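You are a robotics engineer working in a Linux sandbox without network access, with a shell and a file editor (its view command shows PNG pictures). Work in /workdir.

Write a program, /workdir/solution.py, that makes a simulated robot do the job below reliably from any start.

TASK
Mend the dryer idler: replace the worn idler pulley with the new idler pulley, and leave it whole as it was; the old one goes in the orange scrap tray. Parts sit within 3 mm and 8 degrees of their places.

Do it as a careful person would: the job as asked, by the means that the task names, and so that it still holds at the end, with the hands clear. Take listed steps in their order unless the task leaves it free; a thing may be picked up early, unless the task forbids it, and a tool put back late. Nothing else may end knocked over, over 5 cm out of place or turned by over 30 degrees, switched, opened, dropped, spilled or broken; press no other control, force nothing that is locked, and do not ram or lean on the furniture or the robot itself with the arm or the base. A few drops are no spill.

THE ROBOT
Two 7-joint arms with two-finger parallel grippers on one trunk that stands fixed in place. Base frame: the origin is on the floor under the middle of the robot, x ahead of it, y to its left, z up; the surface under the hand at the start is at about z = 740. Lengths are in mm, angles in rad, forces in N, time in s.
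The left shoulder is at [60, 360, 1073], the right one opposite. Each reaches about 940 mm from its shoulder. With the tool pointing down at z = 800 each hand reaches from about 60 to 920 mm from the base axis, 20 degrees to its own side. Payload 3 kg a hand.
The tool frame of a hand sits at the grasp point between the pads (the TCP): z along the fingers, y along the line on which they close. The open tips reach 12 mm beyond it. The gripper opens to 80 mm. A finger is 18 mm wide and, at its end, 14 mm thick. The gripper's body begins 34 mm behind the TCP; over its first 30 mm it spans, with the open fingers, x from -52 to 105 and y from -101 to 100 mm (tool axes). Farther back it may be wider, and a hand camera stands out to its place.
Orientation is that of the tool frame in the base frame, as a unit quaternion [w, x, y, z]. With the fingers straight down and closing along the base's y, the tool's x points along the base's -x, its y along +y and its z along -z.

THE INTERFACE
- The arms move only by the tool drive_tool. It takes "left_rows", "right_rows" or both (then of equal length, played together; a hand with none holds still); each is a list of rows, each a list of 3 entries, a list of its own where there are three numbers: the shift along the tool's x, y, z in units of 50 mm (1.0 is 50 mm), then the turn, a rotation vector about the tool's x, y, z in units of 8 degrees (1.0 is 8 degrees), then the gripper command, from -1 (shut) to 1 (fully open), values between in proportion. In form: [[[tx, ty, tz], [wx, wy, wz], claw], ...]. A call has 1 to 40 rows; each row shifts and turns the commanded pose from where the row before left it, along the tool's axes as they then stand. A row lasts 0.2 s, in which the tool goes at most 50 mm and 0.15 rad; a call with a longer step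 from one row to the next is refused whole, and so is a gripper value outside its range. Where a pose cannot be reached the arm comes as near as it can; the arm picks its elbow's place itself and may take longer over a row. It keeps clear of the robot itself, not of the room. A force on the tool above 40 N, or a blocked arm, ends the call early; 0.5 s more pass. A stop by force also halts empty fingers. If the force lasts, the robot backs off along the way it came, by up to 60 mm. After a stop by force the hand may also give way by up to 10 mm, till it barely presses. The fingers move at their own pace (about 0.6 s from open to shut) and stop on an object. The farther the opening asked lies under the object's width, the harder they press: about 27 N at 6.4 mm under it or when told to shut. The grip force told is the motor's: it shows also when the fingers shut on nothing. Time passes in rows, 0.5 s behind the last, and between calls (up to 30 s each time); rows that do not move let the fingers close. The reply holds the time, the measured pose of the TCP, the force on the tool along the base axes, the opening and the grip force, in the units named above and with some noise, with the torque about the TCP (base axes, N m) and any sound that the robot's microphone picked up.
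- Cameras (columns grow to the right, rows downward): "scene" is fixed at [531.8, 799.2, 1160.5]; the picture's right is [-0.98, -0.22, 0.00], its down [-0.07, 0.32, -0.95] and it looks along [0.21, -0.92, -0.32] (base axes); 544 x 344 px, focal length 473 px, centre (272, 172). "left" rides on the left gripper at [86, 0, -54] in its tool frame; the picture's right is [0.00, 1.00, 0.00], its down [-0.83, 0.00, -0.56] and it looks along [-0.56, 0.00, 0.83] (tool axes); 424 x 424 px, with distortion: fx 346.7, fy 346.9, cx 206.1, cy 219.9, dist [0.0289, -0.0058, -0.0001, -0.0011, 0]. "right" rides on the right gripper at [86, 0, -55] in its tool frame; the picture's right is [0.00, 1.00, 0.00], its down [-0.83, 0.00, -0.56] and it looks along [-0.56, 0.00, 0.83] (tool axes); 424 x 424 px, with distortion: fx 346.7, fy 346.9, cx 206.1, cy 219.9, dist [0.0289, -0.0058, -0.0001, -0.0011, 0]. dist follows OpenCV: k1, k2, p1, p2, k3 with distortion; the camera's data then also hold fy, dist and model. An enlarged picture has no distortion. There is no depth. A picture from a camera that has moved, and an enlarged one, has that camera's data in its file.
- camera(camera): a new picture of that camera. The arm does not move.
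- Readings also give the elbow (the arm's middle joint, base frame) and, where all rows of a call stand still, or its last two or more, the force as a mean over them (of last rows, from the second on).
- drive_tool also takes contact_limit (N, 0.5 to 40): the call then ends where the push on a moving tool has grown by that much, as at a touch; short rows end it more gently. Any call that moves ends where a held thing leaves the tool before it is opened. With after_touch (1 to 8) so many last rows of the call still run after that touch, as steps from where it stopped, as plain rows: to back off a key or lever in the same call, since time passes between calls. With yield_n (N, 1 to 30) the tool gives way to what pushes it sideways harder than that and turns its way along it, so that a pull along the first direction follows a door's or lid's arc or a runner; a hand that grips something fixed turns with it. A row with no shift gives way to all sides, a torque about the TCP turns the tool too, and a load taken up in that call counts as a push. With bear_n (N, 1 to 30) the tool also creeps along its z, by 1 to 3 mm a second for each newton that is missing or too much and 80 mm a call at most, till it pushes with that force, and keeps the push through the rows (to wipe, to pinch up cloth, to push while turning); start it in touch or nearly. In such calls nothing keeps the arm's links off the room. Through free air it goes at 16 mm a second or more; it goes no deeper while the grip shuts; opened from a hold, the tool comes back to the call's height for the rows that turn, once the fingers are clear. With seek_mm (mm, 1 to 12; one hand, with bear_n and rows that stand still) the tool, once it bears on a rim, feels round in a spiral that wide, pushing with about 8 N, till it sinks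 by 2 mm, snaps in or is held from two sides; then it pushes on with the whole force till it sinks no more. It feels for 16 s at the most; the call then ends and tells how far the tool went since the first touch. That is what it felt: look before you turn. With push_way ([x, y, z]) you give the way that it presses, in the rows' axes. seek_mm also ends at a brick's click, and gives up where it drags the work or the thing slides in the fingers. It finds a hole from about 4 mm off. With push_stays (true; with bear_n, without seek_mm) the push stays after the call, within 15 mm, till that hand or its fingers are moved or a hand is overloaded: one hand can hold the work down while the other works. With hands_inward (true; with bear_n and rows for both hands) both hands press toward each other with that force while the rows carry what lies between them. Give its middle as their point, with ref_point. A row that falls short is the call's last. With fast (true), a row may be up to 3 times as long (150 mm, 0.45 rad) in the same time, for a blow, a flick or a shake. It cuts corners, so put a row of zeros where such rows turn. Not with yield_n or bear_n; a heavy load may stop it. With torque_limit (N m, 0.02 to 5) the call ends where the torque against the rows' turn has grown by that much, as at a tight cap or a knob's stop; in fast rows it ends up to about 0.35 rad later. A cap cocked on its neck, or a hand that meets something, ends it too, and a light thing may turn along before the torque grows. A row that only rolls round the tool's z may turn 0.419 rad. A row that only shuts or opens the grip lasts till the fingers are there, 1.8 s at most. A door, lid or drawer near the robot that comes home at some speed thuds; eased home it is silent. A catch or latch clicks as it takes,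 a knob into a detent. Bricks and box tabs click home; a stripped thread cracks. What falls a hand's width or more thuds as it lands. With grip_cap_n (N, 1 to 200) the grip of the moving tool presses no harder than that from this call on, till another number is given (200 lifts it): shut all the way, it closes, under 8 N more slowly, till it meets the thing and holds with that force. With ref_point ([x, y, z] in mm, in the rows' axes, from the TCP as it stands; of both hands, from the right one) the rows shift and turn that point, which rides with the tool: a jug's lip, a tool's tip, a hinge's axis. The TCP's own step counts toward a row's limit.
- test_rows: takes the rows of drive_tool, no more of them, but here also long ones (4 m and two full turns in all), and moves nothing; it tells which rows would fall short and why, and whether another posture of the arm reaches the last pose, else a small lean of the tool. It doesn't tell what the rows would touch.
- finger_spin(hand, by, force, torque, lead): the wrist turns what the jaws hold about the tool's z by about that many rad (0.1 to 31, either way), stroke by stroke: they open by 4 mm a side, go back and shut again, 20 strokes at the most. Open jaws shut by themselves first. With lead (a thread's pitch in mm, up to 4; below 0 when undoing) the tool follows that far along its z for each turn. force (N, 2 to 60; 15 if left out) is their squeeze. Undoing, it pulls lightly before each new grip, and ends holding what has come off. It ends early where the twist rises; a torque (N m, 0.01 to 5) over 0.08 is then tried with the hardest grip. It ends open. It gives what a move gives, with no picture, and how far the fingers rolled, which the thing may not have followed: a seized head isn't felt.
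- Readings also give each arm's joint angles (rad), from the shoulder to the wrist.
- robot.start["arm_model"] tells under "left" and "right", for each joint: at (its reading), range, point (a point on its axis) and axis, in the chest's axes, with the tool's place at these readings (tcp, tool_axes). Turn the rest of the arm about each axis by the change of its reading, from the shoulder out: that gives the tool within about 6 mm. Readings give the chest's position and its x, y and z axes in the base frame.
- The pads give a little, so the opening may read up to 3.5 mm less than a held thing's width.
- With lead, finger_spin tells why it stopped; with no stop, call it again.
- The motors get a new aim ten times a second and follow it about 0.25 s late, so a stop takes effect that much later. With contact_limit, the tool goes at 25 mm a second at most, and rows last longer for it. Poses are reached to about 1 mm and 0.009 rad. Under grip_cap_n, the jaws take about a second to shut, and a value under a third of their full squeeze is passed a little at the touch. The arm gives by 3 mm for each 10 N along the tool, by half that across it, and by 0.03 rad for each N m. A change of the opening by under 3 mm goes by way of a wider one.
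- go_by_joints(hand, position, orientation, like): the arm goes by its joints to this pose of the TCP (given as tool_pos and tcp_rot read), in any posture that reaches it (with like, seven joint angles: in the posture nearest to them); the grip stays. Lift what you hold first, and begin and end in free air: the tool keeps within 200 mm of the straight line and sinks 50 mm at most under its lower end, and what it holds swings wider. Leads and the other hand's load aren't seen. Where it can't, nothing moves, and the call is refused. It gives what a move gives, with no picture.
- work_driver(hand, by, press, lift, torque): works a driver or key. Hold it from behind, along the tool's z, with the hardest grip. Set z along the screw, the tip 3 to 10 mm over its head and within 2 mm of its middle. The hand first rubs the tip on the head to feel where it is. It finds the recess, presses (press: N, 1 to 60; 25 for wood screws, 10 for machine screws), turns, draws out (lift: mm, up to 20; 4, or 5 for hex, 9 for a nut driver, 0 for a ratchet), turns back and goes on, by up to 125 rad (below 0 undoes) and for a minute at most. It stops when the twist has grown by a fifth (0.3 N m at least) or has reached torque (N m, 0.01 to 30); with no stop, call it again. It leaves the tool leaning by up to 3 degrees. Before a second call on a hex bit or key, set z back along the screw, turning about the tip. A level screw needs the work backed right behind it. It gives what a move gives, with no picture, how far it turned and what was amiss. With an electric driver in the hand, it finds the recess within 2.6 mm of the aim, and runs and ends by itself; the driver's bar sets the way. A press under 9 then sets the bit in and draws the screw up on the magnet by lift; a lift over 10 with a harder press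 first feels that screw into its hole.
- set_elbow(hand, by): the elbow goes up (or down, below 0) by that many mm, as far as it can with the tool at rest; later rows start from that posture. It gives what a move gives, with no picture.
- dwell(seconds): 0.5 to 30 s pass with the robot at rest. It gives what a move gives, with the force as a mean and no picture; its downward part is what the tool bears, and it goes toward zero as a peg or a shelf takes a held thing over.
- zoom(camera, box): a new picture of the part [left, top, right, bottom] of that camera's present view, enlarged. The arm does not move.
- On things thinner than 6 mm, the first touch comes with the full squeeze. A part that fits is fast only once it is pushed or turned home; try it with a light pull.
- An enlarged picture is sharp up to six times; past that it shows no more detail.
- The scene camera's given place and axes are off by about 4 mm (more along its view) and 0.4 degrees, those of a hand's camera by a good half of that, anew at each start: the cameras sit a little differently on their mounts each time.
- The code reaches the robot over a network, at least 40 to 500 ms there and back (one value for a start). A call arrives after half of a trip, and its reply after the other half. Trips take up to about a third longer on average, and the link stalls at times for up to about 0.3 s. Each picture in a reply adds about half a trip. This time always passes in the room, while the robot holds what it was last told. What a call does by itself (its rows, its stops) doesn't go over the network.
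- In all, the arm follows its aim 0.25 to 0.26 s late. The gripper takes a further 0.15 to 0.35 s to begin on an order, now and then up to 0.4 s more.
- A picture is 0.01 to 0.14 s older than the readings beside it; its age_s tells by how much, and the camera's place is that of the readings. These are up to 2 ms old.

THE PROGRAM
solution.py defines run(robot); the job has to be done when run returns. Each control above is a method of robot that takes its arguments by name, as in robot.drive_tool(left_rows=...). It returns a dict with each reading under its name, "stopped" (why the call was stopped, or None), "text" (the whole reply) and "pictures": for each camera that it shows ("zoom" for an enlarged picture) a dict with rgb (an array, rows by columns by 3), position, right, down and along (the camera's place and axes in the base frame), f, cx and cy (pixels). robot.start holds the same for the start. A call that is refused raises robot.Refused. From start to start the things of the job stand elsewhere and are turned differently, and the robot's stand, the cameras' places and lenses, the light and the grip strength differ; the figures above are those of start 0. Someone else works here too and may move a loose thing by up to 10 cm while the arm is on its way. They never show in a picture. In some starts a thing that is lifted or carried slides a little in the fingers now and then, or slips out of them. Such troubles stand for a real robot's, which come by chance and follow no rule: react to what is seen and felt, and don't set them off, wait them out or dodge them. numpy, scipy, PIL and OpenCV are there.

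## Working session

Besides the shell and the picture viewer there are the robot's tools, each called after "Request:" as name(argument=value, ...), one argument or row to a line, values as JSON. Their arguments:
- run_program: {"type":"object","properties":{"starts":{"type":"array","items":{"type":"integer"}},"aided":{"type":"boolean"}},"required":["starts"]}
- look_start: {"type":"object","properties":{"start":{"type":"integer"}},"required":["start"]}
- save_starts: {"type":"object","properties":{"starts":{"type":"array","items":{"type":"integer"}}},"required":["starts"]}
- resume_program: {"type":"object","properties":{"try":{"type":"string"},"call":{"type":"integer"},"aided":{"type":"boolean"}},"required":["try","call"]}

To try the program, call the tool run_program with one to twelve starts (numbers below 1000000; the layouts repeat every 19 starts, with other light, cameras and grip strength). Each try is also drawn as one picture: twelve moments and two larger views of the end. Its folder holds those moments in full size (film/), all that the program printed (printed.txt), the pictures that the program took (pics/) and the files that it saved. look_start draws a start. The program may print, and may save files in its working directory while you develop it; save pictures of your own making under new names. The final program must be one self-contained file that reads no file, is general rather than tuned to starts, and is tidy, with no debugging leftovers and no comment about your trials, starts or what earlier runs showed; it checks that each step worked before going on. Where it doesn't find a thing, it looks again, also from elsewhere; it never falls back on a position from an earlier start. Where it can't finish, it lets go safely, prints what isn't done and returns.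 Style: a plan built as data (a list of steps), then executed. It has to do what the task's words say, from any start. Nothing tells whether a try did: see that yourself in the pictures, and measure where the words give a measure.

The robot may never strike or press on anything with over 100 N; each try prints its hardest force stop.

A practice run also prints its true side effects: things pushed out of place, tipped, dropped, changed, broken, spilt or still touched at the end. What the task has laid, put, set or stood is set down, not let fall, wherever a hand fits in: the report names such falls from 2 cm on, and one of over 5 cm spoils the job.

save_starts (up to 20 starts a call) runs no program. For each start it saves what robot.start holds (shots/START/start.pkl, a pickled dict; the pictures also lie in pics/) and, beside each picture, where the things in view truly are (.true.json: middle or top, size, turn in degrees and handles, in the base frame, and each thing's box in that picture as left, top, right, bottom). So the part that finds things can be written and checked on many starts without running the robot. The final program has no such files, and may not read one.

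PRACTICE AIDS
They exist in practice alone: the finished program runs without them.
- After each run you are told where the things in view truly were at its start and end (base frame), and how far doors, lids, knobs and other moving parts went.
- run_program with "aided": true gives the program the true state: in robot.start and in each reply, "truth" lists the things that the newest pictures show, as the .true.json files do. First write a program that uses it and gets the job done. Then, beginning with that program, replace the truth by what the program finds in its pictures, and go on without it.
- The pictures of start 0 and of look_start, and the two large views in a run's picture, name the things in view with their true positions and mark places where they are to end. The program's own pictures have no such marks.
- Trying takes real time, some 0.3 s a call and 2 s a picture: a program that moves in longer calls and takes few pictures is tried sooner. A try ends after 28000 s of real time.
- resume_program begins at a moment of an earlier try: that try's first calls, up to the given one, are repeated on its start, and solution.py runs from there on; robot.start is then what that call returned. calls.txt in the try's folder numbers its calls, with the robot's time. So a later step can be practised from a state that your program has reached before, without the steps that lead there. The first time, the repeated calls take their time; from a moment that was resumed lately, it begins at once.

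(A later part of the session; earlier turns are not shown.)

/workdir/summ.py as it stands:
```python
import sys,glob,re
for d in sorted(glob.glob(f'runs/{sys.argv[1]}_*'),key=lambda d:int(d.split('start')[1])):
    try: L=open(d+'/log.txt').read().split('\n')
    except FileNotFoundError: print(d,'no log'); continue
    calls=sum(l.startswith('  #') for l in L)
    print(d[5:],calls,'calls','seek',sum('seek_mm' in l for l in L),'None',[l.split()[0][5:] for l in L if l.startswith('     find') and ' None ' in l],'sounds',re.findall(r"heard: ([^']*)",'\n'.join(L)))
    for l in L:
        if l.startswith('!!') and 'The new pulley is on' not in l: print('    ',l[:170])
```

Request:
run_program(
  starts=[101,102,103,104,105,106,107,108,109,110,111,112],
)

```text
start 101: the program ran to its end; ended at 220 s after 129 calls; force stops 0; side effects: none; picture: runs/011_start101/film.png
truly, at the start (base frame, mm): new idler pulley middle [617.0, -280.0, 763.0], turned -56.0 degrees; red retainer cap middle [660.0, -145.0, 804.0], turned -90.0 degrees; worn idler pulley middle [660.0, -145.0, 784.0], turned -90.0 degrees; scrap tray top [660.0, 68.0, 756.0], turned -90.0 degrees; orange scrap tray middle [660.0, 68.0, 767.0], turned -90.0 degrees; idler arm middle [660.0, -110.0, 778.0], turned -90.0 degrees; idler job board middle [650.0, -110.0, 746.0], turned -90.0 degrees; idler leaflet middle [913.0, 27.0, 873.0], turned -93.0 degrees
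truly, at the end (base frame, mm): new idler pulley middle [660.0, -145.0, 784.0], turned -7.0 degrees; red retainer cap middle [659.0, -145.0, 804.0], turned -87.0 degrees; worn idler pulley middle [663.0, 69.0, 767.0], turned -101.0 degrees; scrap tray top [660.0, 68.0, 756.0], turned -90.0 degrees; idler arm middle [660.0, -110.0, 778.0], turned -90.0 degrees; idler job board middle [650.0, -110.0, 746.0], turned -90.0 degrees; orange scrap tray middle [660.0, 68.0, 767.0], turned -90.0 degrees
The new pulley is on the idler under its cap, and the worn one is in the scrap tray.

start 102: the program ran to its end; ended at 232 s after 136 calls; force stops 0; side effects: none; picture: runs/011_start102/film.png
truly, at the start (base frame, mm): new idler pulley middle [696.0, -165.0, 762.0], turned 11.0 degrees; red retainer cap middle [710.0, 55.0, 804.0], turned -90.0 degrees; worn idler pulley middle [710.0, 55.0, 784.0], turned -90.0 degrees; scrap tray top [710.0, 268.0, 756.0], turned -90.0 degrees; orange scrap tray middle [710.0, 268.0, 767.0], turned -90.0 degrees; idler arm middle [710.0, 90.0, 778.0], turned -90.0 degrees; idler job board middle [700.0, 90.0, 746.0], turned -90.0 degrees
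truly, at the end (base frame, mm): new idler pulley middle [710.0, 55.0, 784.0], turned 23.0 degrees; red retainer cap middle [710.0, 55.0, 804.0], turned -67.0 degrees; worn idler pulley middle [710.0, 269.0, 767.0], turned -60.0 degrees; scrap tray top [710.0, 268.0, 756.0], turned -90.0 degrees; orange scrap tray middle [710.0, 268.0, 767.0], turned -90.0 degrees; idler arm middle [710.0, 90.0, 778.0], turned -90.0 degrees; idler job board middle [700.0, 90.0, 746.0], turned -90.0 degrees
The new pulley is on the idler under its cap, and the worn one is in the scrap tray.

start 103: the program ran to its end; ended at 244 s after 143 calls; force stops 0; side effects: none; picture: runs/011_start103/film.png
truly, at the start (base frame, mm): new idler pulley middle [751.0, -153.0, 763.0], turned 69.0 degrees; red retainer cap middle [760.0, -45.0, 804.0], turned -90.0 degrees; worn idler pulley middle [760.0, -45.0, 784.0], turned -90.0 degrees; scrap tray top [760.0, 168.0, 756.0], turned -90.0 degrees; orange scrap tray middle [760.0, 168.0, 767.0], turned -90.0 degrees; idler arm middle [760.0, -10.0, 778.0], turned -90.0 degrees; idler job board middle [750.0, -10.0, 746.0], turned -90.0 degrees
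truly, at the end (base frame, mm): new idler pulley middle [760.0, -45.0, 784.0], turned 136.0 degrees; red retainer cap middle [760.0, -45.0, 804.0], turned -163.0 degrees; worn idler pulley middle [759.0, 169.0, 767.0], turned -60.0 degrees; orange scrap tray middle [760.0, 168.0, 767.0], turned -90.0 degrees
While trying to put the new pulley on the shaft: the new pulley slipped out of the fingers.
The new pulley is on the idler under its cap, and the worn one is in the scrap tray.

start 104: the program ran to its end; ended at 390 s after 176 calls; force stops 0; side effects: none; picture: runs/011_start104/film.png
truly, at the start (base frame, mm): new idler pulley middle [743.0, -182.0, 763.0], turned 99.0 degrees; red retainer cap middle [710.0, -45.0, 804.0], turned -90.0 degrees; worn idler pulley middle [710.0, -45.0, 784.0], turned -90.0 degrees; scrap tray top [710.0, 168.0, 756.0], turned -90.0 degrees; orange scrap tray middle [710.0, 168.0, 767.0], turned -90.0 degrees; idler arm middle [710.0, -10.0, 778.0], turned -90.0 degrees; idler job board middle [700.0, -10.0, 746.0], turned -90.0 degrees; idler leaflet middle [965.0, 99.0, 873.0], turned -87.0 degrees
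truly, at the end (base frame, mm): new idler pulley middle [711.0, -45.0, 784.0], turned 150.0 degrees; red retainer cap middle [711.0, -45.0, 804.0], turned 77.0 degrees; worn idler pulley middle [711.0, 169.0, 767.0], turned -60.0 degrees; orange scrap tray middle [710.0, 168.0, 767.0], turned -90.0 degrees
truly, parts that move: second window handle turns from 0 (shut) to 90 (open) degrees: 0 at the start, 0 to 0 on the way, 0 at the end
While trying to press the retainer cap back on: the retainer cap slipped out of the fingers.
While trying to press the retainer cap back on: the left arm falls short.
The new pulley is on the idler under its cap, and the worn one is in the scrap tray.

start 105: the program ran to its end; ended at 224 s after 125 calls; force stops 0; side effects: none; picture: runs/011_start105/film.png
truly, at the start (base frame, mm): new idler pulley middle [699.0, -249.0, 763.0], turned -117.0 degrees; red retainer cap middle [710.0, -45.0, 804.0], turned -90.0 degrees; worn idler pulley middle [710.0, -45.0, 784.0], turned -90.0 degrees; scrap tray top [710.0, 168.0, 756.0], turned -90.0 degrees; orange scrap tray middle [710.0, 168.0, 767.0], turned -90.0 degrees; idler arm middle [710.0, -10.0, 778.0], turned -90.0 degrees; idler job board middle [700.0, -10.0, 746.0], turned -90.0 degrees
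truly, at the end (base frame, mm): new idler pulley middle [710.0, -44.0, 784.0], turned -67.0 degrees; red retainer cap middle [710.0, -45.0, 804.0], turned -90.0 degrees; worn idler pulley middle [711.0, 169.0, 767.0], turned -60.0 degrees; orange scrap tray middle [710.0, 168.0, 767.0], turned -90.0 degrees
The new pulley is on the idler under its cap, and the worn one is in the scrap tray.

start 106: the program ran to its end; ended at 205 s after 128 calls; force stops 0; side effects: none; picture: runs/011_start106/film.png
truly, at the start (base frame, mm): new idler pulley middle [662.0, -134.0, 763.0], turned 10.0 degrees; red retainer cap middle [760.0, 5.0, 804.0], turned -90.0 degrees; worn idler pulley middle [760.0, 5.0, 784.0], turned -90.0 degrees; scrap tray top [760.0, 218.0, 756.0], turned -90.0 degrees; orange scrap tray middle [760.0, 218.0, 767.0], turned -90.0 degrees; idler arm middle [760.0, 40.0, 778.0], turned -90.0 degrees; idler job board middle [750.0, 40.0, 746.0], turned -90.0 degrees
truly, at the end (base frame, mm): new idler pulley middle [761.0, 5.0, 784.0], turned 50.0 degrees; red retainer cap middle [760.0, 5.0, 804.0], turned -89.0 degrees; worn idler pulley middle [761.0, 220.0, 767.0], turned -60.0 degrees; orange scrap tray middle [760.0, 218.0, 767.0], turned -90.0 degrees
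The new pulley is on the idler under its cap, and the worn one is in the scrap tray.

start 107: the program ran to its end; ended at 252 s after 132 calls; force stops 0; side effects: none; picture: runs/011_start107/film.png
truly, at the start (base frame, mm): new idler pulley middle [651.0, -144.0, 763.0], turned 76.0 degrees; red retainer cap middle [760.0, -45.0, 804.0], turned -90.0 degrees; worn idler pulley middle [760.0, -45.0, 784.0], turned -90.0 degrees; scrap tray top [760.0, 168.0, 756.0], turned -90.0 degrees; orange scrap tray middle [760.0, 168.0, 767.0], turned -90.0 degrees; idler arm middle [760.0, -10.0, 778.0], turned -90.0 degrees; idler job board middle [750.0, -10.0, 746.0], turned -90.0 degrees
truly, at the end (base frame, mm): new idler pulley middle [760.0, -45.0, 784.0], turned 151.0 degrees; red retainer cap middle [760.0, -45.0, 804.0], turned -8.0 degrees; worn idler pulley middle [760.0, 169.0, 767.0], turned -58.0 degrees; scrap tray top [760.0, 168.0, 756.0], turned -90.0 degrees; orange scrap tray middle [760.0, 168.0, 767.0], turned -90.0 degrees
The new pulley is on the idler under its cap, and the worn one is in the scrap tray.

start 108: the program ran to its end; ended at 218 s after 122 calls; force stops 0; side effects: none; picture: runs/011_start108/film.png
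truly, at the start (base frame, mm): new idler pulley middle [638.0, -120.0, 763.0], turned 12.0 degrees; red retainer cap middle [710.0, 5.0, 804.0], turned -90.0 degrees; worn idler pulley middle [710.0, 5.0, 784.0], turned -90.0 degrees; scrap tray top [710.0, 218.0, 756.0], turned -90.0 degrees; idler arm middle [710.0, 40.0, 778.0], turned -90.0 degrees; idler job board middle [700.0, 40.0, 746.0], turned -90.0 degrees; orange scrap tray middle [710.0, 218.0, 767.0], turned -90.0 degrees
truly, at the end (base frame, mm): new idler pulley middle [710.0, 6.0, 784.0], turned 72.0 degrees; red retainer cap middle [710.0, 5.0, 804.0], turned -41.0 degrees; worn idler pulley middle [710.0, 218.0, 767.0], turned -60.0 degrees; scrap tray top [710.0, 218.0, 756.0], turned -90.0 degrees; orange scrap tray middle [710.0, 218.0, 767.0], turned -90.0 degrees
The new pulley is on the idler under its cap, and the worn one is in the scrap tray.

start 109: the program ran to its end; ended at 248 s after 142 calls; force stops 0; side effects: none; picture: runs/011_start109/film.png
truly, at the start (base frame, mm): new idler pulley middle [782.0, -289.0, 763.0], turned -168.0 degrees; red retainer cap middle [760.0, -95.0, 804.0], turned -90.0 degrees; worn idler pulley middle [760.0, -95.0, 784.0], turned -90.0 degrees; scrap tray top [760.0, 118.0, 756.0], turned -90.0 degrees; orange scrap tray middle [760.0, 118.0, 767.0], turned -90.0 degrees; idler arm middle [760.0, -60.0, 778.0], turned -90.0 degrees; idler job board middle [750.0, -60.0, 746.0], turned -90.0 degrees
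truly, at the end (base frame, mm): new idler pulley middle [760.0, -95.0, 784.0], turned -98.0 degrees; red retainer cap middle [760.0, -95.0, 804.0], turned -139.0 degrees; worn idler pulley middle [761.0, 119.0, 767.0], turned -130.0 degrees; scrap tray top [760.0, 118.0, 756.0], turned -90.0 degrees
truly, parts that move: second window handle turns from 0 (shut) to 90 (open) degrees: 0 at the start, 0 to 0 on the way, 0 at the end
The new pulley is on the idler under its cap, and the worn one is in the scrap tray.

start 110: the program ran to its end; ended at 188 s after 120 calls; force stops 0; side effects: none; picture: runs/011_start110/film.png
truly, at the start (base frame, mm): new idler pulley middle [645.0, -304.0, 763.0], turned 99.0 degrees; red retainer cap middle [710.0, -145.0, 804.0], turned -90.0 degrees; worn idler pulley middle [710.0, -145.0, 784.0], turned -90.0 degrees; scrap tray top [710.0, 68.0, 756.0], turned -90.0 degrees; orange scrap tray middle [710.0, 68.0, 767.0], turned -90.0 degrees; idler arm middle [710.0, -110.0, 778.0], turned -90.0 degrees; idler job board middle [700.0, -110.0, 746.0], turned -90.0 degrees
truly, at the end (base frame, mm): new idler pulley middle [709.0, -144.0, 784.0], turned 149.0 degrees; red retainer cap middle [709.0, -145.0, 804.0], turned -90.0 degrees; scrap tray top [710.0, 68.0, 756.0], turned -90.0 degrees; idler arm middle [709.0, -110.0, 778.0], turned -90.0 degrees; idler job board middle [700.0, -110.0, 746.0], turned -90.0 degrees
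The new pulley is on the idler under its cap, and the worn one is in the scrap tray.

start 111: the program ran to its end; ended at 230 s after 119 calls; force stops 0; side effects: none; picture: runs/011_start111/film.png
truly, at the start (base frame, mm): new idler pulley middle [694.0, -216.0, 761.0], turned 95.0 degrees; red retainer cap middle [660.0, 5.0, 804.0], turned -90.0 degrees; worn idler pulley middle [660.0, 5.0, 784.0], turned -90.0 degrees; scrap tray top [660.0, 218.0, 756.0], turned -90.0 degrees; orange scrap tray middle [660.0, 218.0, 767.0], turned -90.0 degrees; idler arm middle [660.0, 40.0, 778.0], turned -90.0 degrees; idler job board middle [650.0, 40.0, 746.0], turned -90.0 degrees; idler leaflet middle [916.0, 92.0, 873.0], turned -89.0 degrees
truly, at the end (base frame, mm): new idler pulley middle [660.0, 5.0, 784.0], turned 69.0 degrees; red retainer cap middle [660.0, 5.0, 804.0], turned -86.0 degrees; orange scrap tray middle [660.0, 218.0, 767.0], turned -90.0 degrees
The new pulley is on the idler under its cap, and the worn one is in the scrap tray.

start 112: the program ran to its end; ended at 234 s after 128 calls; force stops 0; side effects: none; picture: runs/011_start112/film.png
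truly, at the start (base frame, mm): new idler pulley middle [617.0, 14.0, 763.0], turned -95.0 degrees; red retainer cap middle [710.0, 5.0, 804.0], turned -90.0 degrees; worn idler pulley middle [710.0, 5.0, 784.0], turned -90.0 degrees; scrap tray top [710.0, 218.0, 756.0], turned -90.0 degrees; orange scrap tray middle [710.0, 218.0, 767.0], turned -90.0 degrees; idler arm middle [710.0, 40.0, 778.0], turned -90.0 degrees; idler job board middle [700.0, 40.0, 746.0], turned -90.0 degrees
truly, at the end (base frame, mm): new idler pulley middle [710.0, 5.0, 784.0], turned -163.0 degrees; red retainer cap middle [710.0, 5.0, 804.0], turned -139.0 degrees; orange scrap tray middle [710.0, 218.0, 767.0], turned -90.0 degrees
The new pulley is on the idler under its cap, and the worn one is in the scrap tray.
```

```bash
cd /workdir && python summ.py 011
```

```text
011_start101 129 calls seek 0 None [] sounds ['pop', 'snap']
011_start102 136 calls seek 0 None ['held'] sounds ['pop', 'snap']
011_start103 143 calls seek 1 None ['pulley'] sounds ['pop', 'snap']
     !! While trying to put the new pulley on the shaft: the new pulley slipped out of the fingers.
011_start104 176 calls seek 0 None ['cap', 'cap', 'cap'] sounds ['pop', 'snap']
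     !! While trying to press the retainer cap back on: the retainer cap slipped out of the fingers.
     !! While trying to press the retainer cap back on: the left arm falls short.
011_start105 125 calls seek 0 None [] sounds ['pop', 'snap']
011_start106 128 calls seek 1 None [] sounds ['pop', 'snap']
011_start107 132 calls seek 0 None [] sounds ['pop', 'snap']
011_start108 122 calls seek 0 None [] sounds ['pop', 'snap']
011_start109 142 calls seek 0 None [] sounds ['pop', 'snap']
011_start110 120 calls seek 0 None [] sounds ['pop', 'snap']
011_start111 119 calls seek 0 None [] sounds ['pop', 'snap']
011_start112 128 calls seek 0 None ['held'] sounds ['pop', 'snap']
```

```bash
cd /workdir && cat build.sh && wc -l src/*.py && cat src/a_geometry.py src/b_vision.py
```

```text
#!/bin/sh
cd /workdir
if [ "$1" = final ]; then cat src/*.py > solution.py; else cat src/*.py z_dev.py > solution.py; fi
python -c "import ast;ast.parse(open('solution.py').read())" && wc -l solution.py
  108 src/a_geometry.py
  214 src/b_vision.py
  264 src/c_finders.py
  144 src/d_arm.py
  137 src/e_bench.py
  467 src/f_job.py
 1334 total
from contextlib import suppress
from dataclasses import dataclass, field, replace
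from functools import cache, partial
from typing import Callable

import cv2
import numpy as np
from scipy.optimize import least_squares
from scipy.spatial.transform import Rotation

UP = np.array([0.0, 0.0, 1.0])


# ---------------------------------------------------------------- geometry

def unit(v):
    return v / np.maximum(np.linalg.norm(v, axis=-1, keepdims=True), 1e-9)


def turn(rotvec):
    return Rotation.from_rotvec(rotvec).as_matrix()


def rotvec_of(matrix):
    return Rotation.from_matrix(matrix).as_rotvec()


def level(degrees):
    """The horizontal unit vector with this heading."""
    return np.array([np.cos(np.radians(degrees)), np.sin(np.radians(degrees)), 0.0])


def heading_of(v):
    return np.degrees(np.arctan2(v[1], v[0]))


def angle_between(a, b):
    return np.degrees(np.arccos(np.clip(a @ b, -1.0, 1.0)))


def swing(a, b):
    """The least rotation that takes the unit vector a to b."""
    return turn(unit(np.cross(a, b)) * np.radians(angle_between(a, b)))


def across(axis):
    """Two unit vectors square to the axis and to each other."""
    u = unit(np.cross(axis, np.eye(3)[np.argmin(np.abs(axis))]))
    return u, np.cross(axis, u)


def flat_distance(a, b):
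    return np.linalg.norm((a - b)[..., :2], axis=-1)


def tool_axes(heading, lean=0.0):
    """Fingers down, then leaning out along the heading; the camera is behind them."""
    down = np.diag([-1.0, 1.0, -1.0])
    return turn(UP * np.radians(heading)) @ turn([0.0, -np.radians(lean), 0.0]) @ down


@dataclass(frozen=True)
class Pose:
    """Where a round part is, and how well a picture bore that out."""
    centre: np.ndarray
    axis: np.ndarray = field(default_factory=UP.copy)
    match: float = 0.0

    @property
    def tilt(self):
        return angle_between(self.axis, UP)


@dataclass(frozen=True)
class Tool:
    """A pose of a hand's TCP."""
    position: np.ndarray
    axes: np.ndarray

    @property
    def heading(self):
        return heading_of(np.cross(self.axes[:, 1], UP))

    def shifted(self, by):
        return Tool(self.position + by, self.axes)

    def backed(self, distance):
        return self.shifted(-distance * self.axes[:, 2])

    def place(self, points):
        return self.position + points @ self.axes.T

    def to_base(self, pose):
        return Pose(self.place(pose.centre), self.axes @ pose.axis)

    def to_tool(self, pose):
        return Pose((pose.centre - self.position) @ self.axes, pose.axis @ self.axes)


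def between(a, b, step):
    """Tool poses from a (left out) to b; the wrist turns by way of straight ahead."""
    first, last = np.radians([a.heading, b.heading])
    rest = turn(-first * UP) @ a.axes
    tip = rotvec_of(turn(-last * UP) @ b.axes @ rest.T)
    way = b.position - a.position
    count = int(max(np.linalg.norm(way) / step, (abs(last - first) + np.linalg.norm(tip)) / 0.12))
    return [Tool(a.position + s * way, turn((first + s * (last - first)) * UP) @ turn(s * tip) @ rest)
            for s in np.linspace(0, 1, count + 2)[1:]]


# ---------------------------------------------------------------- the parts

@dataclass(frozen=True)
class Shape:
    """A turned part: solids are (radius, low, high), rings are edges (radius, height)."""
    solids: tuple
    rings: tuple

    @property
    def radius(self):
        return max(r for r, _, _ in self.solids)

    @property
    def top(self):
        return max(high for _, _, high in self.solids)

    def half_height(self, axis):
        return self.top * abs(axis[2]) + self.radius * np.hypot(axis[0], axis[1])

    def under(self, other, height):
        return Shape(self.solids + tuple((r, a + height, b + height) for r, a, b in other.solids),
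                     self.rings + tuple((r, h + height) for r, h in other.rings))


PULLEY = Shape(((28, 9, 11), (25, -9, 9), (28, -11, -9)),
               ((28, 11), (22.85, 11), (12.1, 11), (7.8, 11), (27.9, -11.2)))
CAP = Shape(((12.9, -7.6, 6.6), (11.4, 6.6, 8)), ((12.85, -7.7), (12.9, 6.6), (11.4, 8), (7, -8)))
# Heights on the shaft count from the middle of a seated pulley.
SHAFT = Shape(((6.3, -11, 17), (6.4, 17, 19.3), (10.4, -13, -11)),
              ((10.4, -10.3), (6.4, 19.3), (4.7, 21.2)))
SHAFT_TIP = 21.0
CAP_SEAT = 20.0
OPEN_PULLEY = PULLEY.under(Shape(((6, 11, 17), (6.4, 17, 19.5)), ((6.4, 19.3),)), 0)
CAPPED_PULLEY = PULLEY.under(CAP, CAP_SEAT)


def outline(shape, pose, eye, spacing=2.5):
    """The points of the part's edges that the eye sees, with their tangents."""
    u, v = across(pose.axis)
    frame = np.array([u, v, pose.axis])
    eye = frame @ (eye - pose.centre)
    points, tangents = [], []
    for r, h in shape.rings:
        a = np.linspace(0, 2 * np.pi, max(16, int(2 * np.pi * r / spacing)), endpoint=False)
        points.append(np.c_[r * np.cos(a), r * np.sin(a), np.full_like(a, h)])
        tangents.append(np.c_[-np.sin(a), np.cos(a), np.zeros_like(a)])
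    away = np.hypot(eye[0], eye[1])
    for r, low, high in shape.solids:
        if high - low > 5 and away > r:
            h = np.arange(low + 1, high - 0.5, spacing)
            for a in np.arctan2(eye[1], eye[0]) + np.arccos(r / away) * np.array([-1, 1]):
                points.append(np.c_[np.tile([r * np.cos(a), r * np.sin(a)], (len(h), 1)), h])
                tangents.append(np.tile(UP, (len(h), 1)))
    points, tangents = np.vstack(points), np.vstack(tangents)
    ray = unit(eye - points)
    seen = np.ones(len(points), bool)
    for r, low, high in shape.solids:
        ends = (np.array([[low + 0.1], [high - 0.1]]) - points[:, 2]) / (ray[:, 2] + 1e-9)
        nearest = -np.sum(points[:, :2] * ray[:, :2], 1) / (np.sum(ray[:, :2] ** 2, 1) + 1e-9)
        first, last = np.maximum(ends.min(0), 0), ends.max(0)
        at = points + np.clip(nearest, first, np.maximum(first, last))[:, None] * ray
        seen &= (last <= first) | (np.hypot(at[:, 0], at[:, 1]) > r - 0.1)
    return pose.centre + points[seen] @ frame, tangents[seen] @ frame


# ---------------------------------------------------------------- pictures

EDGE_WAYS = 8


def sample(image, pixels):
    grid = np.asarray(pixels, np.float32).reshape(1, -1, 2)
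    values = cv2.remap(image, grid, None, cv2.INTER_LINEAR, borderMode=cv2.BORDER_REPLICATE)
    return values.reshape(np.shape(pixels)[:-1] + image.shape[2:])


class View:
    """A hand camera's picture; mount is the shift, in its own axes, that corrects its place."""

    def __init__(self, picture, tool, gap, mount):
        self.rgb = cv2.GaussianBlur(np.asarray(picture["rgb"], np.float32), (0, 0), 0.7)
        self.tone = np.log(self.rgb + 20)
        self.focal = np.array([picture["f"], picture.get("fy", picture["f"])])
        self.middle = np.array([picture["cx"], picture["cy"]]) - 0.5
        self.dist = np.array(picture.get("dist", np.zeros(5)), float)
        self.axes = np.array([picture["right"], picture["down"], picture["along"]], float).T
        self.eye = np.array(picture["position"], float) + self.axes @ mount
        self.tool = tool
        self.free = self._without_fingers(gap)
        self._edges = None

    def project(self, points):
        local = (points - self.eye) @ self.axes
        x, y = np.moveaxis(local[..., :2] / np.maximum(local[..., 2:], 1.0), -1, 0)
        k1, k2, p1, p2, k3 = self.dist
        rr = np.minimum(x * x + y * y, 2.0)
        bulge = 1 + rr * (k1 + rr * (k2 + rr * k3))
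        bent = np.stack([x * bulge + 2 * p1 * x * y + p2 * (rr + 2 * x * x),
                         y * bulge + 2 * p2 * x * y + p1 * (rr + 2 * y * y)], -1)
        return bent * self.focal + self.middle

    def rays(self, pixels):
        bent = (np.reshape(pixels, (-1, 1, 2)) - self.middle) / self.focal
        xy = cv2.undistortPoints(bent, np.eye(3), self.dist).reshape(-1, 2)
        rays = unit(np.c_[xy, np.ones(len(xy))]) @ self.axes.T
        return rays.reshape(np.shape(pixels)[:-1] + (3,))

    def at_height(self, pixels, z):
        rays = self.rays(pixels)
        return self.eye + rays * (z - self.eye[2]) / np.minimum(rays[..., 2:], -0.05)

    def shows(self, pixels):
        return sample(self.free, pixels) > 0.9

    def normals(self, points, tangents):
        pixels = self.project(points)
        along = unit(self.project(points + 0.1 * tangents) - pixels)
        return pixels, np.c_[-along[:, 1], along[:, 0]]

    def _without_fingers(self, gap):
        free = np.zeros(self.rgb.shape[:2], np.float32)
        free[2:-2, 2:-2] = 1
        for side in (-1, 1):
            for profile in (((0, 11), (15, 11), (17, -8), (0, -8)),
                            ((5, -6), (18, -6), (34, -30), (20, -30))):
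                corners = np.array([[x, side * (gap / 2 + y), z]
                                    for x in (-10, 10) for y, z in profile])
                pixels = self.project(self.tool.place(corners))
                cv2.fillConvexPoly(free, cv2.convexHull(np.int32(pixels)), 0)
        return free

    def edges(self):
        """For each edge direction, how near each pixel is to such an edge (0 to 1)."""
        if self._edges is None:
            gx, gy = (cv2.Sobel(self.tone, -1, *d, scale=1 / 8) for d in ((1, 0), (0, 1)))
            xx, yy, xy = (gx * gx).mean(2), (gy * gy).mean(2), (gx * gy).mean(2)
            strength, way = np.sqrt(xx + yy), np.arctan2(2 * xy, xx - yy) / 2
            grid = np.dstack(np.meshgrid(*map(np.arange, strength.shape[::-1]))).astype(np.float32)
            step = np.dstack([np.cos(way), np.sin(way)])
            ahead, behind = (cv2.remap(strength, grid + s * step, None, cv2.INTER_LINEAR)
                             for s in (1, -1))
            ridge = (strength >= np.maximum(ahead, behind)) * strength ** 2
            ridge = ridge / (ridge + 0.015 ** 2) * self.free
            maps = [ridge * np.cos(way - k * np.pi / EDGE_WAYS) ** 12 for k in range(EDGE_WAYS)]
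            self._edges = np.array([cv2.GaussianBlur(cv2.dilate(np.float32(m), np.ones((3, 3))),
                                                     (0, 0), 0.8) for m in maps])
        return self._edges


def slide(view, shape, pose, reach):
    """Slides the outline over the picture, up to reach pixels; gives the best fitting pose."""
    pixels, normals = view.normals(*outline(shape, pose, view.eye, 4.0))
    way = np.round(np.arctan2(normals[:, 1], normals[:, 0]) / np.pi * EDGE_WAYS).astype(int)
    edges = view.edges()
    height, width = view.free.shape
    total, count = np.zeros((2, 2 * reach + 1, 2 * reach + 1), np.float32)
    for (x, y), k in zip(np.round(pixels).astype(int) - reach, way % EDGE_WAYS):
        x0, y0 = max(x, 0), max(y, 0)
        x1, y1 = min(x + 2 * reach + 1, width), min(y + 2 * reach + 1, height)
        if x1 > x0 and y1 > y0:
            total[y0 - y:y1 - y, x0 - x:x1 - x] += edges[k, y0:y1, x0:x1]
            count[y0 - y:y1 - y, x0 - x:x1 - x] += view.free[y0:y1, x0:x1]
    score = total / np.maximum(count, 0.8 * len(pixels))
    row, column = np.unravel_index(np.argmax(score), score.shape)
    pixel = view.project(pose.centre) + [column - reach, row - reach]
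    return pixel, float(score[row, column])


def nearest_edges(view, shape, pose, spread):
    """For each outline point: the edge pixel found beside it, the normal and a weight."""
    points, tangents = outline(shape, pose, view.eye)
    pixels, normals = view.normals(points, tangents)
    shown = view.shows(pixels)
    total = len(points)
    points, pixels, normals = points[shown], pixels[shown], normals[shown]
    if len(points) < 12:
        return None
    steps = np.arange(-2.5 * spread - 1, 2.5 * spread + 1.01, 0.5)
    profile = sample(view.tone, pixels[:, None] + steps[:, None] * normals[:, None])
    slope = np.sqrt(np.mean((profile[:, 2:] - profile[:, :-2]) ** 2, 2))
    before, here, after = slope[:, :-2], slope[:, 1:-1], slope[:, 2:]
    offset = steps[2:-2] + 0.25 * (after - before) / np.maximum(2 * here - before - after, 1e-6)
    clear = ((here >= before) & (here > after)) * here ** 2 / (here ** 2 + 0.012 ** 2)
    best = np.argmax(clear * here ** 0.3 * np.exp(-0.5 * (steps[2:-2] / spread) ** 2), 1)
    offset, clear = (a[np.arange(len(best)), best] for a in (offset, clear))
    offset = np.where(clear > 0, offset, 0)
    match = np.sum(clear * (np.abs(offset) < 1.0)) / max(len(points), 0.6 * total)
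    return points, pixels + offset[:, None] * normals, normals, clear, match


def refine(view, shape, pose, slack=(20.0, 20.0, 20.0), tilt=0.5):
    """Fits the outline to the edges; slack (mm) and tilt (rad) tell how far pose is trusted."""
    first = pose
    for spread in (3.0, 2.0, 1.5, 1.0, 1.0):
        edges = nearest_edges(view, shape, pose, spread)
        if edges is None:
            return replace(first, match=0.0)
        points, pixels, normals, clear, _ = edges
        ways = np.array(across(pose.axis))

        def misfit(x):
            tip = turn(x[3:] @ ways)
            moved = (points - pose.centre) @ tip.T + pose.centre + x[:3]
            error = np.sum((view.project(moved) - pixels) * normals, 1)
            return np.r_[error * clear / np.sqrt(1 + np.abs(2 * error / spread) ** 1.6),
                         (pose.centre + x[:3] - first.centre) / slack,
                         (tip @ pose.axis - first.axis) / tilt]

        x = least_squares(misfit, np.zeros(5), x_scale=[1, 1, 1, 0.02, 0.02], max_nfev=6).x
        pose = Pose(pose.centre + x[:3], turn(x[3:] @ ways) @ pose.axis)
    edges = nearest_edges(view, shape, pose, 1.0)
    return replace(pose, match=float(edges[4]) if edges else 0.0)
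```

```bash
cd /workdir && cat src/c_finders.py src/d_arm.py
```

```text
# ---------------------------------------------------------------- finding things

GOOD_MATCH = 0.65
DEPTHS = (0.82, 0.86, 0.9, 0.95, 1.0, 1.05, 1.1, 1.15)
PLATE_CORNERS = np.array([[-50, -50, 0], [120, -50, 0], [120, 50, 0], [-50, 50, 0]], float)
PLATE_TOP = -20.0
BOARD_TOP = -32.0
TRAY_RIM = 30.0
TRAY_FLOOR = 4.0


def tints(rgb):
    """How strongly red outweighs green, and the hue from red (0) to yellow (1)."""
    r, g, b = np.moveaxis(rgb, -1, 0)
    return (r - g) / (r + 10), (g - b) / np.maximum(r - b, 1)


def reddish(rgb, least=0.4, most_yellow=0.2):
    strength, hue = tints(rgb)
    return (strength > least) & (hue < most_yellow)


def orange(rgb):
    strength, hue = tints(rgb)
    return (strength > 0.33) & (hue > 0.2) & (hue < 0.5) & (rgb[..., 2] < 0.4 * rgb[..., 0])


def blobs(mask, least):
    """The convex outlines of the mask's patches, the largest first."""
    mask = cv2.morphologyEx(np.uint8(mask), cv2.MORPH_OPEN, np.ones((3, 3)))
    contours = cv2.findContours(mask, cv2.RETR_EXTERNAL, cv2.CHAIN_APPROX_SIMPLE)[0]
    contours = sorted(contours, key=cv2.contourArea, reverse=True)
    return [cv2.convexHull(c)[:, 0].astype(float) for c in contours if cv2.contourArea(c) > least]


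def circle(pose, radius, height, count=24):
    a = np.linspace(0, 2 * np.pi, count, endpoint=False)
    rim = np.c_[np.cos(a), np.sin(a)] @ np.array(across(pose.axis))
    return pose.centre + radius * rim + height * pose.axis


def colour_at(view, points):
    return np.median(sample(view.rgb, view.project(points)), 0)


def leaning(degrees, count, axis=UP):
    u, v = across(axis)
    return [turn(np.radians(degrees) * (u * np.cos(a) + v * np.sin(a))) @ axis
            for a in np.linspace(0, 2 * np.pi, count, endpoint=False)]


def slid(view, shape, guess, reach):
    pixel, score = slide(view, shape, guess, reach)
    distance = np.linalg.norm(guess.centre - view.eye)
    return Pose(view.eye + distance * view.rays(pixel), guess.axis, score)


def best_first(poses):
    return sorted(poses, key=lambda pose: -pose.match)


def fits(view, shape, centre, axes, reach, depths=(0.95, 1.0, 1.05), keep=4, **trust):
    """Poses of the shape that explain the edges near centre, the best first."""
    centres = [view.eye + depth * (centre - view.eye) for depth in depths]
    rough = [best_first(slid(view, shape, Pose(c, axis), reach) for c in centres)[0]
             for axis in axes]
    rough = rough[:1] + best_first(rough[1:])[:keep]
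    return best_first(refine(view, shape, pose, **trust) for pose in rough)


def shows_face(view, pose):
    return abs(unit(view.eye - pose.centre) @ pose.axis) > 0.35


def likely_spots(view, shape, z, axes, count):
    """Where in the whole picture the shape could be, with its middle at about height z."""
    height, width = view.free.shape
    spots = []
    for pixel in np.mgrid[30:width:52, 30:height:52].reshape(2, -1).T:
        centre = view.at_height(pixel.astype(float), z)
        if np.linalg.norm(centre - view.eye) < 520:
            guesses = [Pose(centre, axis) for axis in axes]
            spots += [slid(view, shape, pose, 27) for pose in guesses if shows_face(view, pose)]
    apart = []
    for spot in best_first(spots):
        if all(np.linalg.norm(spot.centre - other.centre) > 25 for other in apart):
            apart.append(spot)
    return [spot.centre for spot in apart[:count]]


def red_spots(view):
    """Each red patch taken as the cap: where it would be, going by its size."""
    spots = []
    for hull in blobs(reddish(view.rgb), 120)[:6] + blobs(reddish(view.rgb, 0.22), 120)[:6]:
        moments = cv2.moments(np.float32(hull))
        ray = view.rays(np.array([moments["m10"], moments["m01"]]) / moments["m00"])
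        slant = (ray @ view.axes[:, 2]) ** 1.5
        spot = view.eye + ray * view.focal[0] * np.sqrt(620 / moments["m00"]) / slant
        if all(np.linalg.norm(spot - other) > 20 for other in spots):
            spots.append(spot)
    return spots


def facing(view, pose):
    return replace(pose, axis=pose.axis * np.sign(pose.axis @ (view.eye - pose.centre)))


def looks_worn(view, pose):
    """The worn pulley is brown, and the belt has left its drum black."""
    pose = facing(view, pose)
    face = colour_at(view, circle(pose, 25.5, 11))
    sight = unit(view.eye - pose.centre)
    drum = circle(pose, 25, 0, 48)
    drum = drum[np.argsort(-drum @ sight)[:7]]
    shade = colour_at(view, drum).max() / face.max() if sight @ pose.axis < 0.9 else 0.4
    return bool(face[2] / face[0] + shade < 1.08)


def find_capped_pulley(view):
    """The worn pulley on its shaft, with the cap on top."""
    for spot in red_spots(view):
        pose = fits(view, CAPPED_PULLEY, spot - CAP_SEAT * UP, [UP], 10, DEPTHS, tilt=0.001)[0]
        if pose.match > GOOD_MATCH and looks_worn(view, pose):
            return pose
    return None


def find_pulley(view, bench, near, worn):
    """The worn or the new pulley, lying flat or not: at near, else anywhere in the picture."""
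    flat = [UP] + leaning(14, 6) + leaning(28, 10)
    steep = leaning(50, 12) + leaning(72, 16) + leaning(90, 16)[:8]

    def searches():
        if near is not None:
            yield [near], flat, 30
        yield likely_spots(view, PULLEY, bench.board + 14, [UP] + leaning(24, 6), 5), flat, 10
        yield likely_spots(view, PULLEY, bench.board + 26, steep[:12:2] + steep[-8:], 5), steep, 10

    for spots, axes, reach in searches():
        found = []
        for spot in spots:
            facing_us = [axis for axis in axes if shows_face(view, Pose(spot, axis))]
            found += fits(view, PULLEY, spot, [facing(view, Pose(spot, axis)).axis
                                               for axis in facing_us], reach)[:1]
        for pose in best_first(found):
            if (pose.match > GOOD_MATCH and bench.could_hold(pose) and shows_face(view, pose)
                    and looks_worn(view, pose) == worn):
                return replace(pose, axis=pose.axis * np.sign(pose.axis[2] + 1e-6))
    return None


def red_overlap(view, pose):
    """How well the cap's silhouette and the red patch under it agree (0 to 1)."""
    rims = view.project(np.vstack([circle(pose, 13, -8), circle(pose, 12.5, 7.5)]))
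    inside = np.zeros(view.free.shape, np.uint8)
    cv2.fillConvexPoly(inside, cv2.convexHull(np.int32(np.round(rims))), 1)
    around = cv2.dilate(inside, np.ones((15, 15))) * view.free > 0
    inside = inside * view.free > 0
    agreed = np.sum(inside & reddish(view.rgb, 0.15, 0.35))
    return agreed / max(np.sum(inside | around & reddish(view.rgb)), 1)


def find_cap(view, bench, near):
    """The cap, near or elsewhere; its axis points from its open end to its closed one."""
    flat = [UP] + leaning(20, 6)
    steep = leaning(45, 8) + leaning(68, 12) + leaning(90, 24)[:12]
    spots = [spot for spot in red_spots(view) if abs(spot[2] - bench.board) < 110]
    if near is not None:
        spots.sort(key=lambda spot: np.linalg.norm(spot - near))
    for spot in spots:
        found = []
        for axes, favour in ((flat, 1.1), (steep, 1.0)):
            axes = [facing(view, Pose(spot, axis)).axis for axis in axes]
            found += [replace(pose, match=favour * pose.match * red_overlap(view, pose) ** 4)
                      for pose in fits(view, CAP, spot, axes + [-a for a in axes], 6, DEPTHS)]
        pose = facing(view, best_first(found)[0])
        if pose.match > 0.35 and bench.could_hold(pose) and shows_face(view, pose):
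            hollow = (colour_at(view, circle(pose, 3.5, 8)).sum()
                      < 0.65 * colour_at(view, circle(pose, 10.3, 8)).sum())
            axis = -pose.axis if hollow else pose.axis
            upright = UP if angle_between(axis, UP) < 20 else axis
            for z in (bench.board + CAP.half_height(upright), bench.seat[2] + CAP_SEAT):
                if abs(z - pose.centre[2]) < 6:
                    return Pose(view.at_height(view.project(pose.centre), z), upright)
            return Pose(pose.centre, axis)
    return None


def find_held(view, shape, expected):
    """The part between the fingers or just ahead of them; it may have slid or turned."""
    closing = view.tool.axes[:, 1]
    axes = [turn(closing * np.radians(a)) @ expected.axis for a in range(-30, 31, 10)]
    found = fits(view, shape, expected.centre, axes, 36, DEPTHS[2:-1], keep=6)
    found.append(refine(view, shape, expected))
    found = [pose for pose in found
             if pose.match > 0.5 and abs((pose.centre - view.tool.position) @ closing) < 6]
    if shape is CAP:
        found = [replace(pose, match=pose.match * red_overlap(view, pose) ** 2) for pose in found]
    return best_first(found)[0] if found else None


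def find_shaft(view, shape, seat, reach):
    """The shaft with what is on it, within reach pixels of where it was."""
    pixel, _ = slide(view, shape, Pose(seat), reach)
    pose = refine(view, shape, Pose(view.at_height(pixel, seat[2])), (20.0, 20.0, 0.2), 0.001)
    return pose if pose.match > 0.5 else None


def plate_corners(seat, heading):
    return seat + PLATE_TOP * UP + PLATE_CORNERS @ turn(UP * np.radians(heading)).T


def find_plate_heading(view, seat):
    """The way from the shaft along the base plate of the idler."""
    def score(heading):
        corners = plate_corners(seat, heading)
        sides = np.roll(corners, -1, 0) - corners
        points = (corners + np.linspace(0.05, 0.95, 25)[:, None, None] * sides).reshape(-1, 3)
        pixels, normals = view.normals(points, np.tile(unit(sides), (25, 1)))
        way = np.round(np.arctan2(normals[:, 1], normals[:, 0]) / np.pi * EDGE_WAYS).astype(int)
        x, y = np.round(pixels).astype(int).T
        shown = view.shows(pixels)
        return view.edges()[way[shown] % EDGE_WAYS, y[shown], x[shown]].sum()

    return float(max(range(-180, 180), key=score))


def find_tray(view, board):
    """The corners of the tray's foot, if the whole tray is in the picture."""
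    for hull in blobs(orange(view.rgb), 2500)[:3]:
        middle = hull.mean(0)
        if not view.shows(hull + 3 * unit(hull - middle)).all():
            continue
        rim, foot = (np.float32(view.at_height(hull, board + h)[:, :2]) for h in (TRAY_RIM, 2))
        area, shared = cv2.intersectConvexConvex(cv2.convexHull(rim), cv2.convexHull(foot))
        if area > 0:
            box = cv2.minAreaRect(shared)
            if 100 < min(box[1]) and max(box[1]) < 142 and area > 0.88 * np.prod(box[1]):
                return np.c_[cv2.boxPoints(box), np.full(4, board)]
    return None


def is_bare(view, spot, radius):
    """Whether the picture shows nothing but plain surface round the spot."""
    points = np.vstack([circle(Pose(spot), r, 0, 48) for r in np.arange(0, radius, 1.5)])
    pixels = view.project(points)
    tones = sample(view.tone, pixels)
    plane = np.c_[points[:, :2] - spot[:2], np.ones(len(points))]
    rest = tones - plane @ np.linalg.lstsq(plane, tones, rcond=None)[0]
    return bool(view.shows(pixels).all() and np.percentile(np.abs(rest).max(1), 99) < 0.16)


def locate_together(views, poses):
    """One thing seen from several sides: its place, and the shift of the camera on its mount."""
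    rows, sums = [np.c_[np.zeros((3, 3)), np.eye(3) / 2.5]], [np.zeros(3)]
    for view, pose in zip(views, poses):
        sight = unit(pose.centre - view.eye)
        weight = np.eye(3) / 0.35 + np.outer(sight, sight) * (1 / 0.8 - 1 / 0.35)
        rows.append(weight @ np.c_[np.eye(3), -view.axes])
        sums.append(weight @ pose.centre)
    answer = np.linalg.lstsq(np.vstack(rows), np.concatenate(sums), rcond=None)[0]
    return answer[:3], answer[3:]


# ---------------------------------------------------------------- the arms

CAMERA_PLACE = np.array([86.0, 0.0, -55.0])
CAMERA_SIGHT = np.array([-0.5625, 0.0, 0.8268])
FULL_OPENING = 80.0
RELEASE = 12.0
MOST_STRETCH = 710.0
MOST_TWIST = 105.0


class Trouble(Exception):
    """Something went wrong that a fresh look and another try may mend."""


def expect(condition, complaint):
    if not condition:
        raise Trouble(complaint)


class Arm:
    """One arm. Its moves count from the measured pose, so errors don't add up."""

    def __init__(self, robot, name):
        self.robot, self.name = robot, name
        self.side = 1 if name == "left" else -1
        self.shoulder = np.array([60.0, 360.0 * self.side, 1073.0])
        self.home = Tool(np.array([470.0, 390.0 * self.side, 990.0]), tool_axes(0))
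        self.reply = robot.start
        self.opening = FULL_OPENING
        self.mount = np.zeros(3)
        self.load = None
        self.hold = None
        self.sounds = ""

    @property
    def tool(self):
        w, x, y, z = self.reply[f"{self.name}_tcp_rot"]
        return Tool(np.array(self.reply[f"{self.name}_tool_pos"], float),
                    Rotation.from_quat([x, y, z, w]).as_matrix())

    @property
    def gap(self):
        return self.reply[f"{self.name}_finger_gap"]

    @property
    def held(self):
        """Where the load is, going by how it was last seen in the fingers."""
        return self.tool.to_base(self.hold)

    def stretch(self, tool):
        """How far the wrist would be from the shoulder."""
        way, along = tool.backed(207).position - self.shoulder, tool.axes[:, 2]
        return np.linalg.norm(way - 88 * unit(way - (way @ along) * along))

    def bearing(self, point):
        return heading_of(point - self.shoulder)

    def drive(self, path, step=30.0, **options):
        """Goes through the poses; tells why it stopped early, if it did."""
        rows, here = [], self.tool
        for goal in path:
            for tool in between(here, goal, step):
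                rows.append([((tool.position - here.position) @ here.axes / 50).tolist(),
                             (rotvec_of(here.axes.T @ tool.axes) / np.radians(8)).tolist(),
                             2 * self.opening / FULL_OPENING - 1])
                here = tool
        for first in range(0, len(rows), 40):
            self.reply = self.robot.drive_tool(**{f"{self.name}_rows": rows[first:first + 40]},
                                               **options)
            self.sounds += "".join(line for line in self.reply["text"].splitlines()
                                   if "heard" in line)
            if self.load and self.gap < self.load.width - 6:
                lost, self.load = self.load, None
                lost.pose = Pose(self.held.centre - 25 * UP)
                raise Trouble(f"the {lost.name} slipped out of the fingers")
            if self.reply["stopped"]:
                break
        return self.reply["stopped"]

    def move(self, *path, **options):
        stopped = self.drive(path, **options)
        expect(not stopped, f"the {self.name} arm was {stopped}")

    def settle(self, goal, within=0.8):
        """Goes to the pose and corrects what is left over."""
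        for _ in range(4):
            self.move(goal, step=12.0)
            if np.linalg.norm(self.tool.position - goal.position) < within:
                return
        expect(np.linalg.norm(self.tool.position - goal.position) < 3.5,
               f"the {self.name} arm falls short")

    def feel(self, by, force, step=3.0):
        """Moves until it touches something; tells whether it did."""
        return bool(self.drive([self.tool.shifted(by)], step, contact_limit=force))

    def press(self, force, **options):
        """Presses straight down with this force."""
        self.drive([self.tool] * 10, bear_n=force, push_way=(-UP @ self.tool.axes).tolist(),
                   **options)

    def grip(self, opening):
        self.opening = min(opening, FULL_OPENING)
        self.move(self.tool)

    def let_go(self):
        """Opens a little and draws the fingers up from the part."""
        part, self.load = self.load, None
        part.pose = self.held
        self.grip(part.width + RELEASE)
        self.move(self.tool.shifted(35 * UP), step=10.0)

    def look(self):
        picture = self.robot.camera(camera=self.name)["pictures"][self.name]
        return View(picture, self.tool, self.gap, self.mount)

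    def lookout(self, target, distance, turned=0.0, lean=0.0):
        """A pose within reach that has the target in the middle of the picture."""
        for more in range(0, 36, 4):
            axes = tool_axes(self.bearing(target) * min(more / 8, 1) + turned, lean + more)
            tool = Tool(target - axes @ (CAMERA_PLACE + distance * CAMERA_SIGHT), axes)
            if self.stretch(tool) < MOST_STRETCH - 5:
                return tool
        return None


def grid(xs, ys, z):
    return np.array([[x, y, z] for x in xs for y in ys], float)


@cache
def hand_points(opening):
    """The underside of a hand, in its tool frame: fingers, body and camera."""
    fingers = [grid((-9, 0, 9), (-opening / 2 - y, opening / 2 + y), z)
               for y, z in ((0, 12), (7, 12), (14, 12), (18, -6), (26, -18), (34, -30))]
    return np.vstack(fingers + [grid(np.linspace(-52, 40, 8), np.linspace(-101, 101, 15), -34),
                                grid(np.linspace(52, 108, 5), np.linspace(-35, 35, 6), -34)])


def part_points(shape, pose):
    return np.vstack([circle(pose, shape.radius * share, shape.top * end, 16)
                      for share in (0.0, 0.5, 1.0) for end in (-1, 1)])
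```

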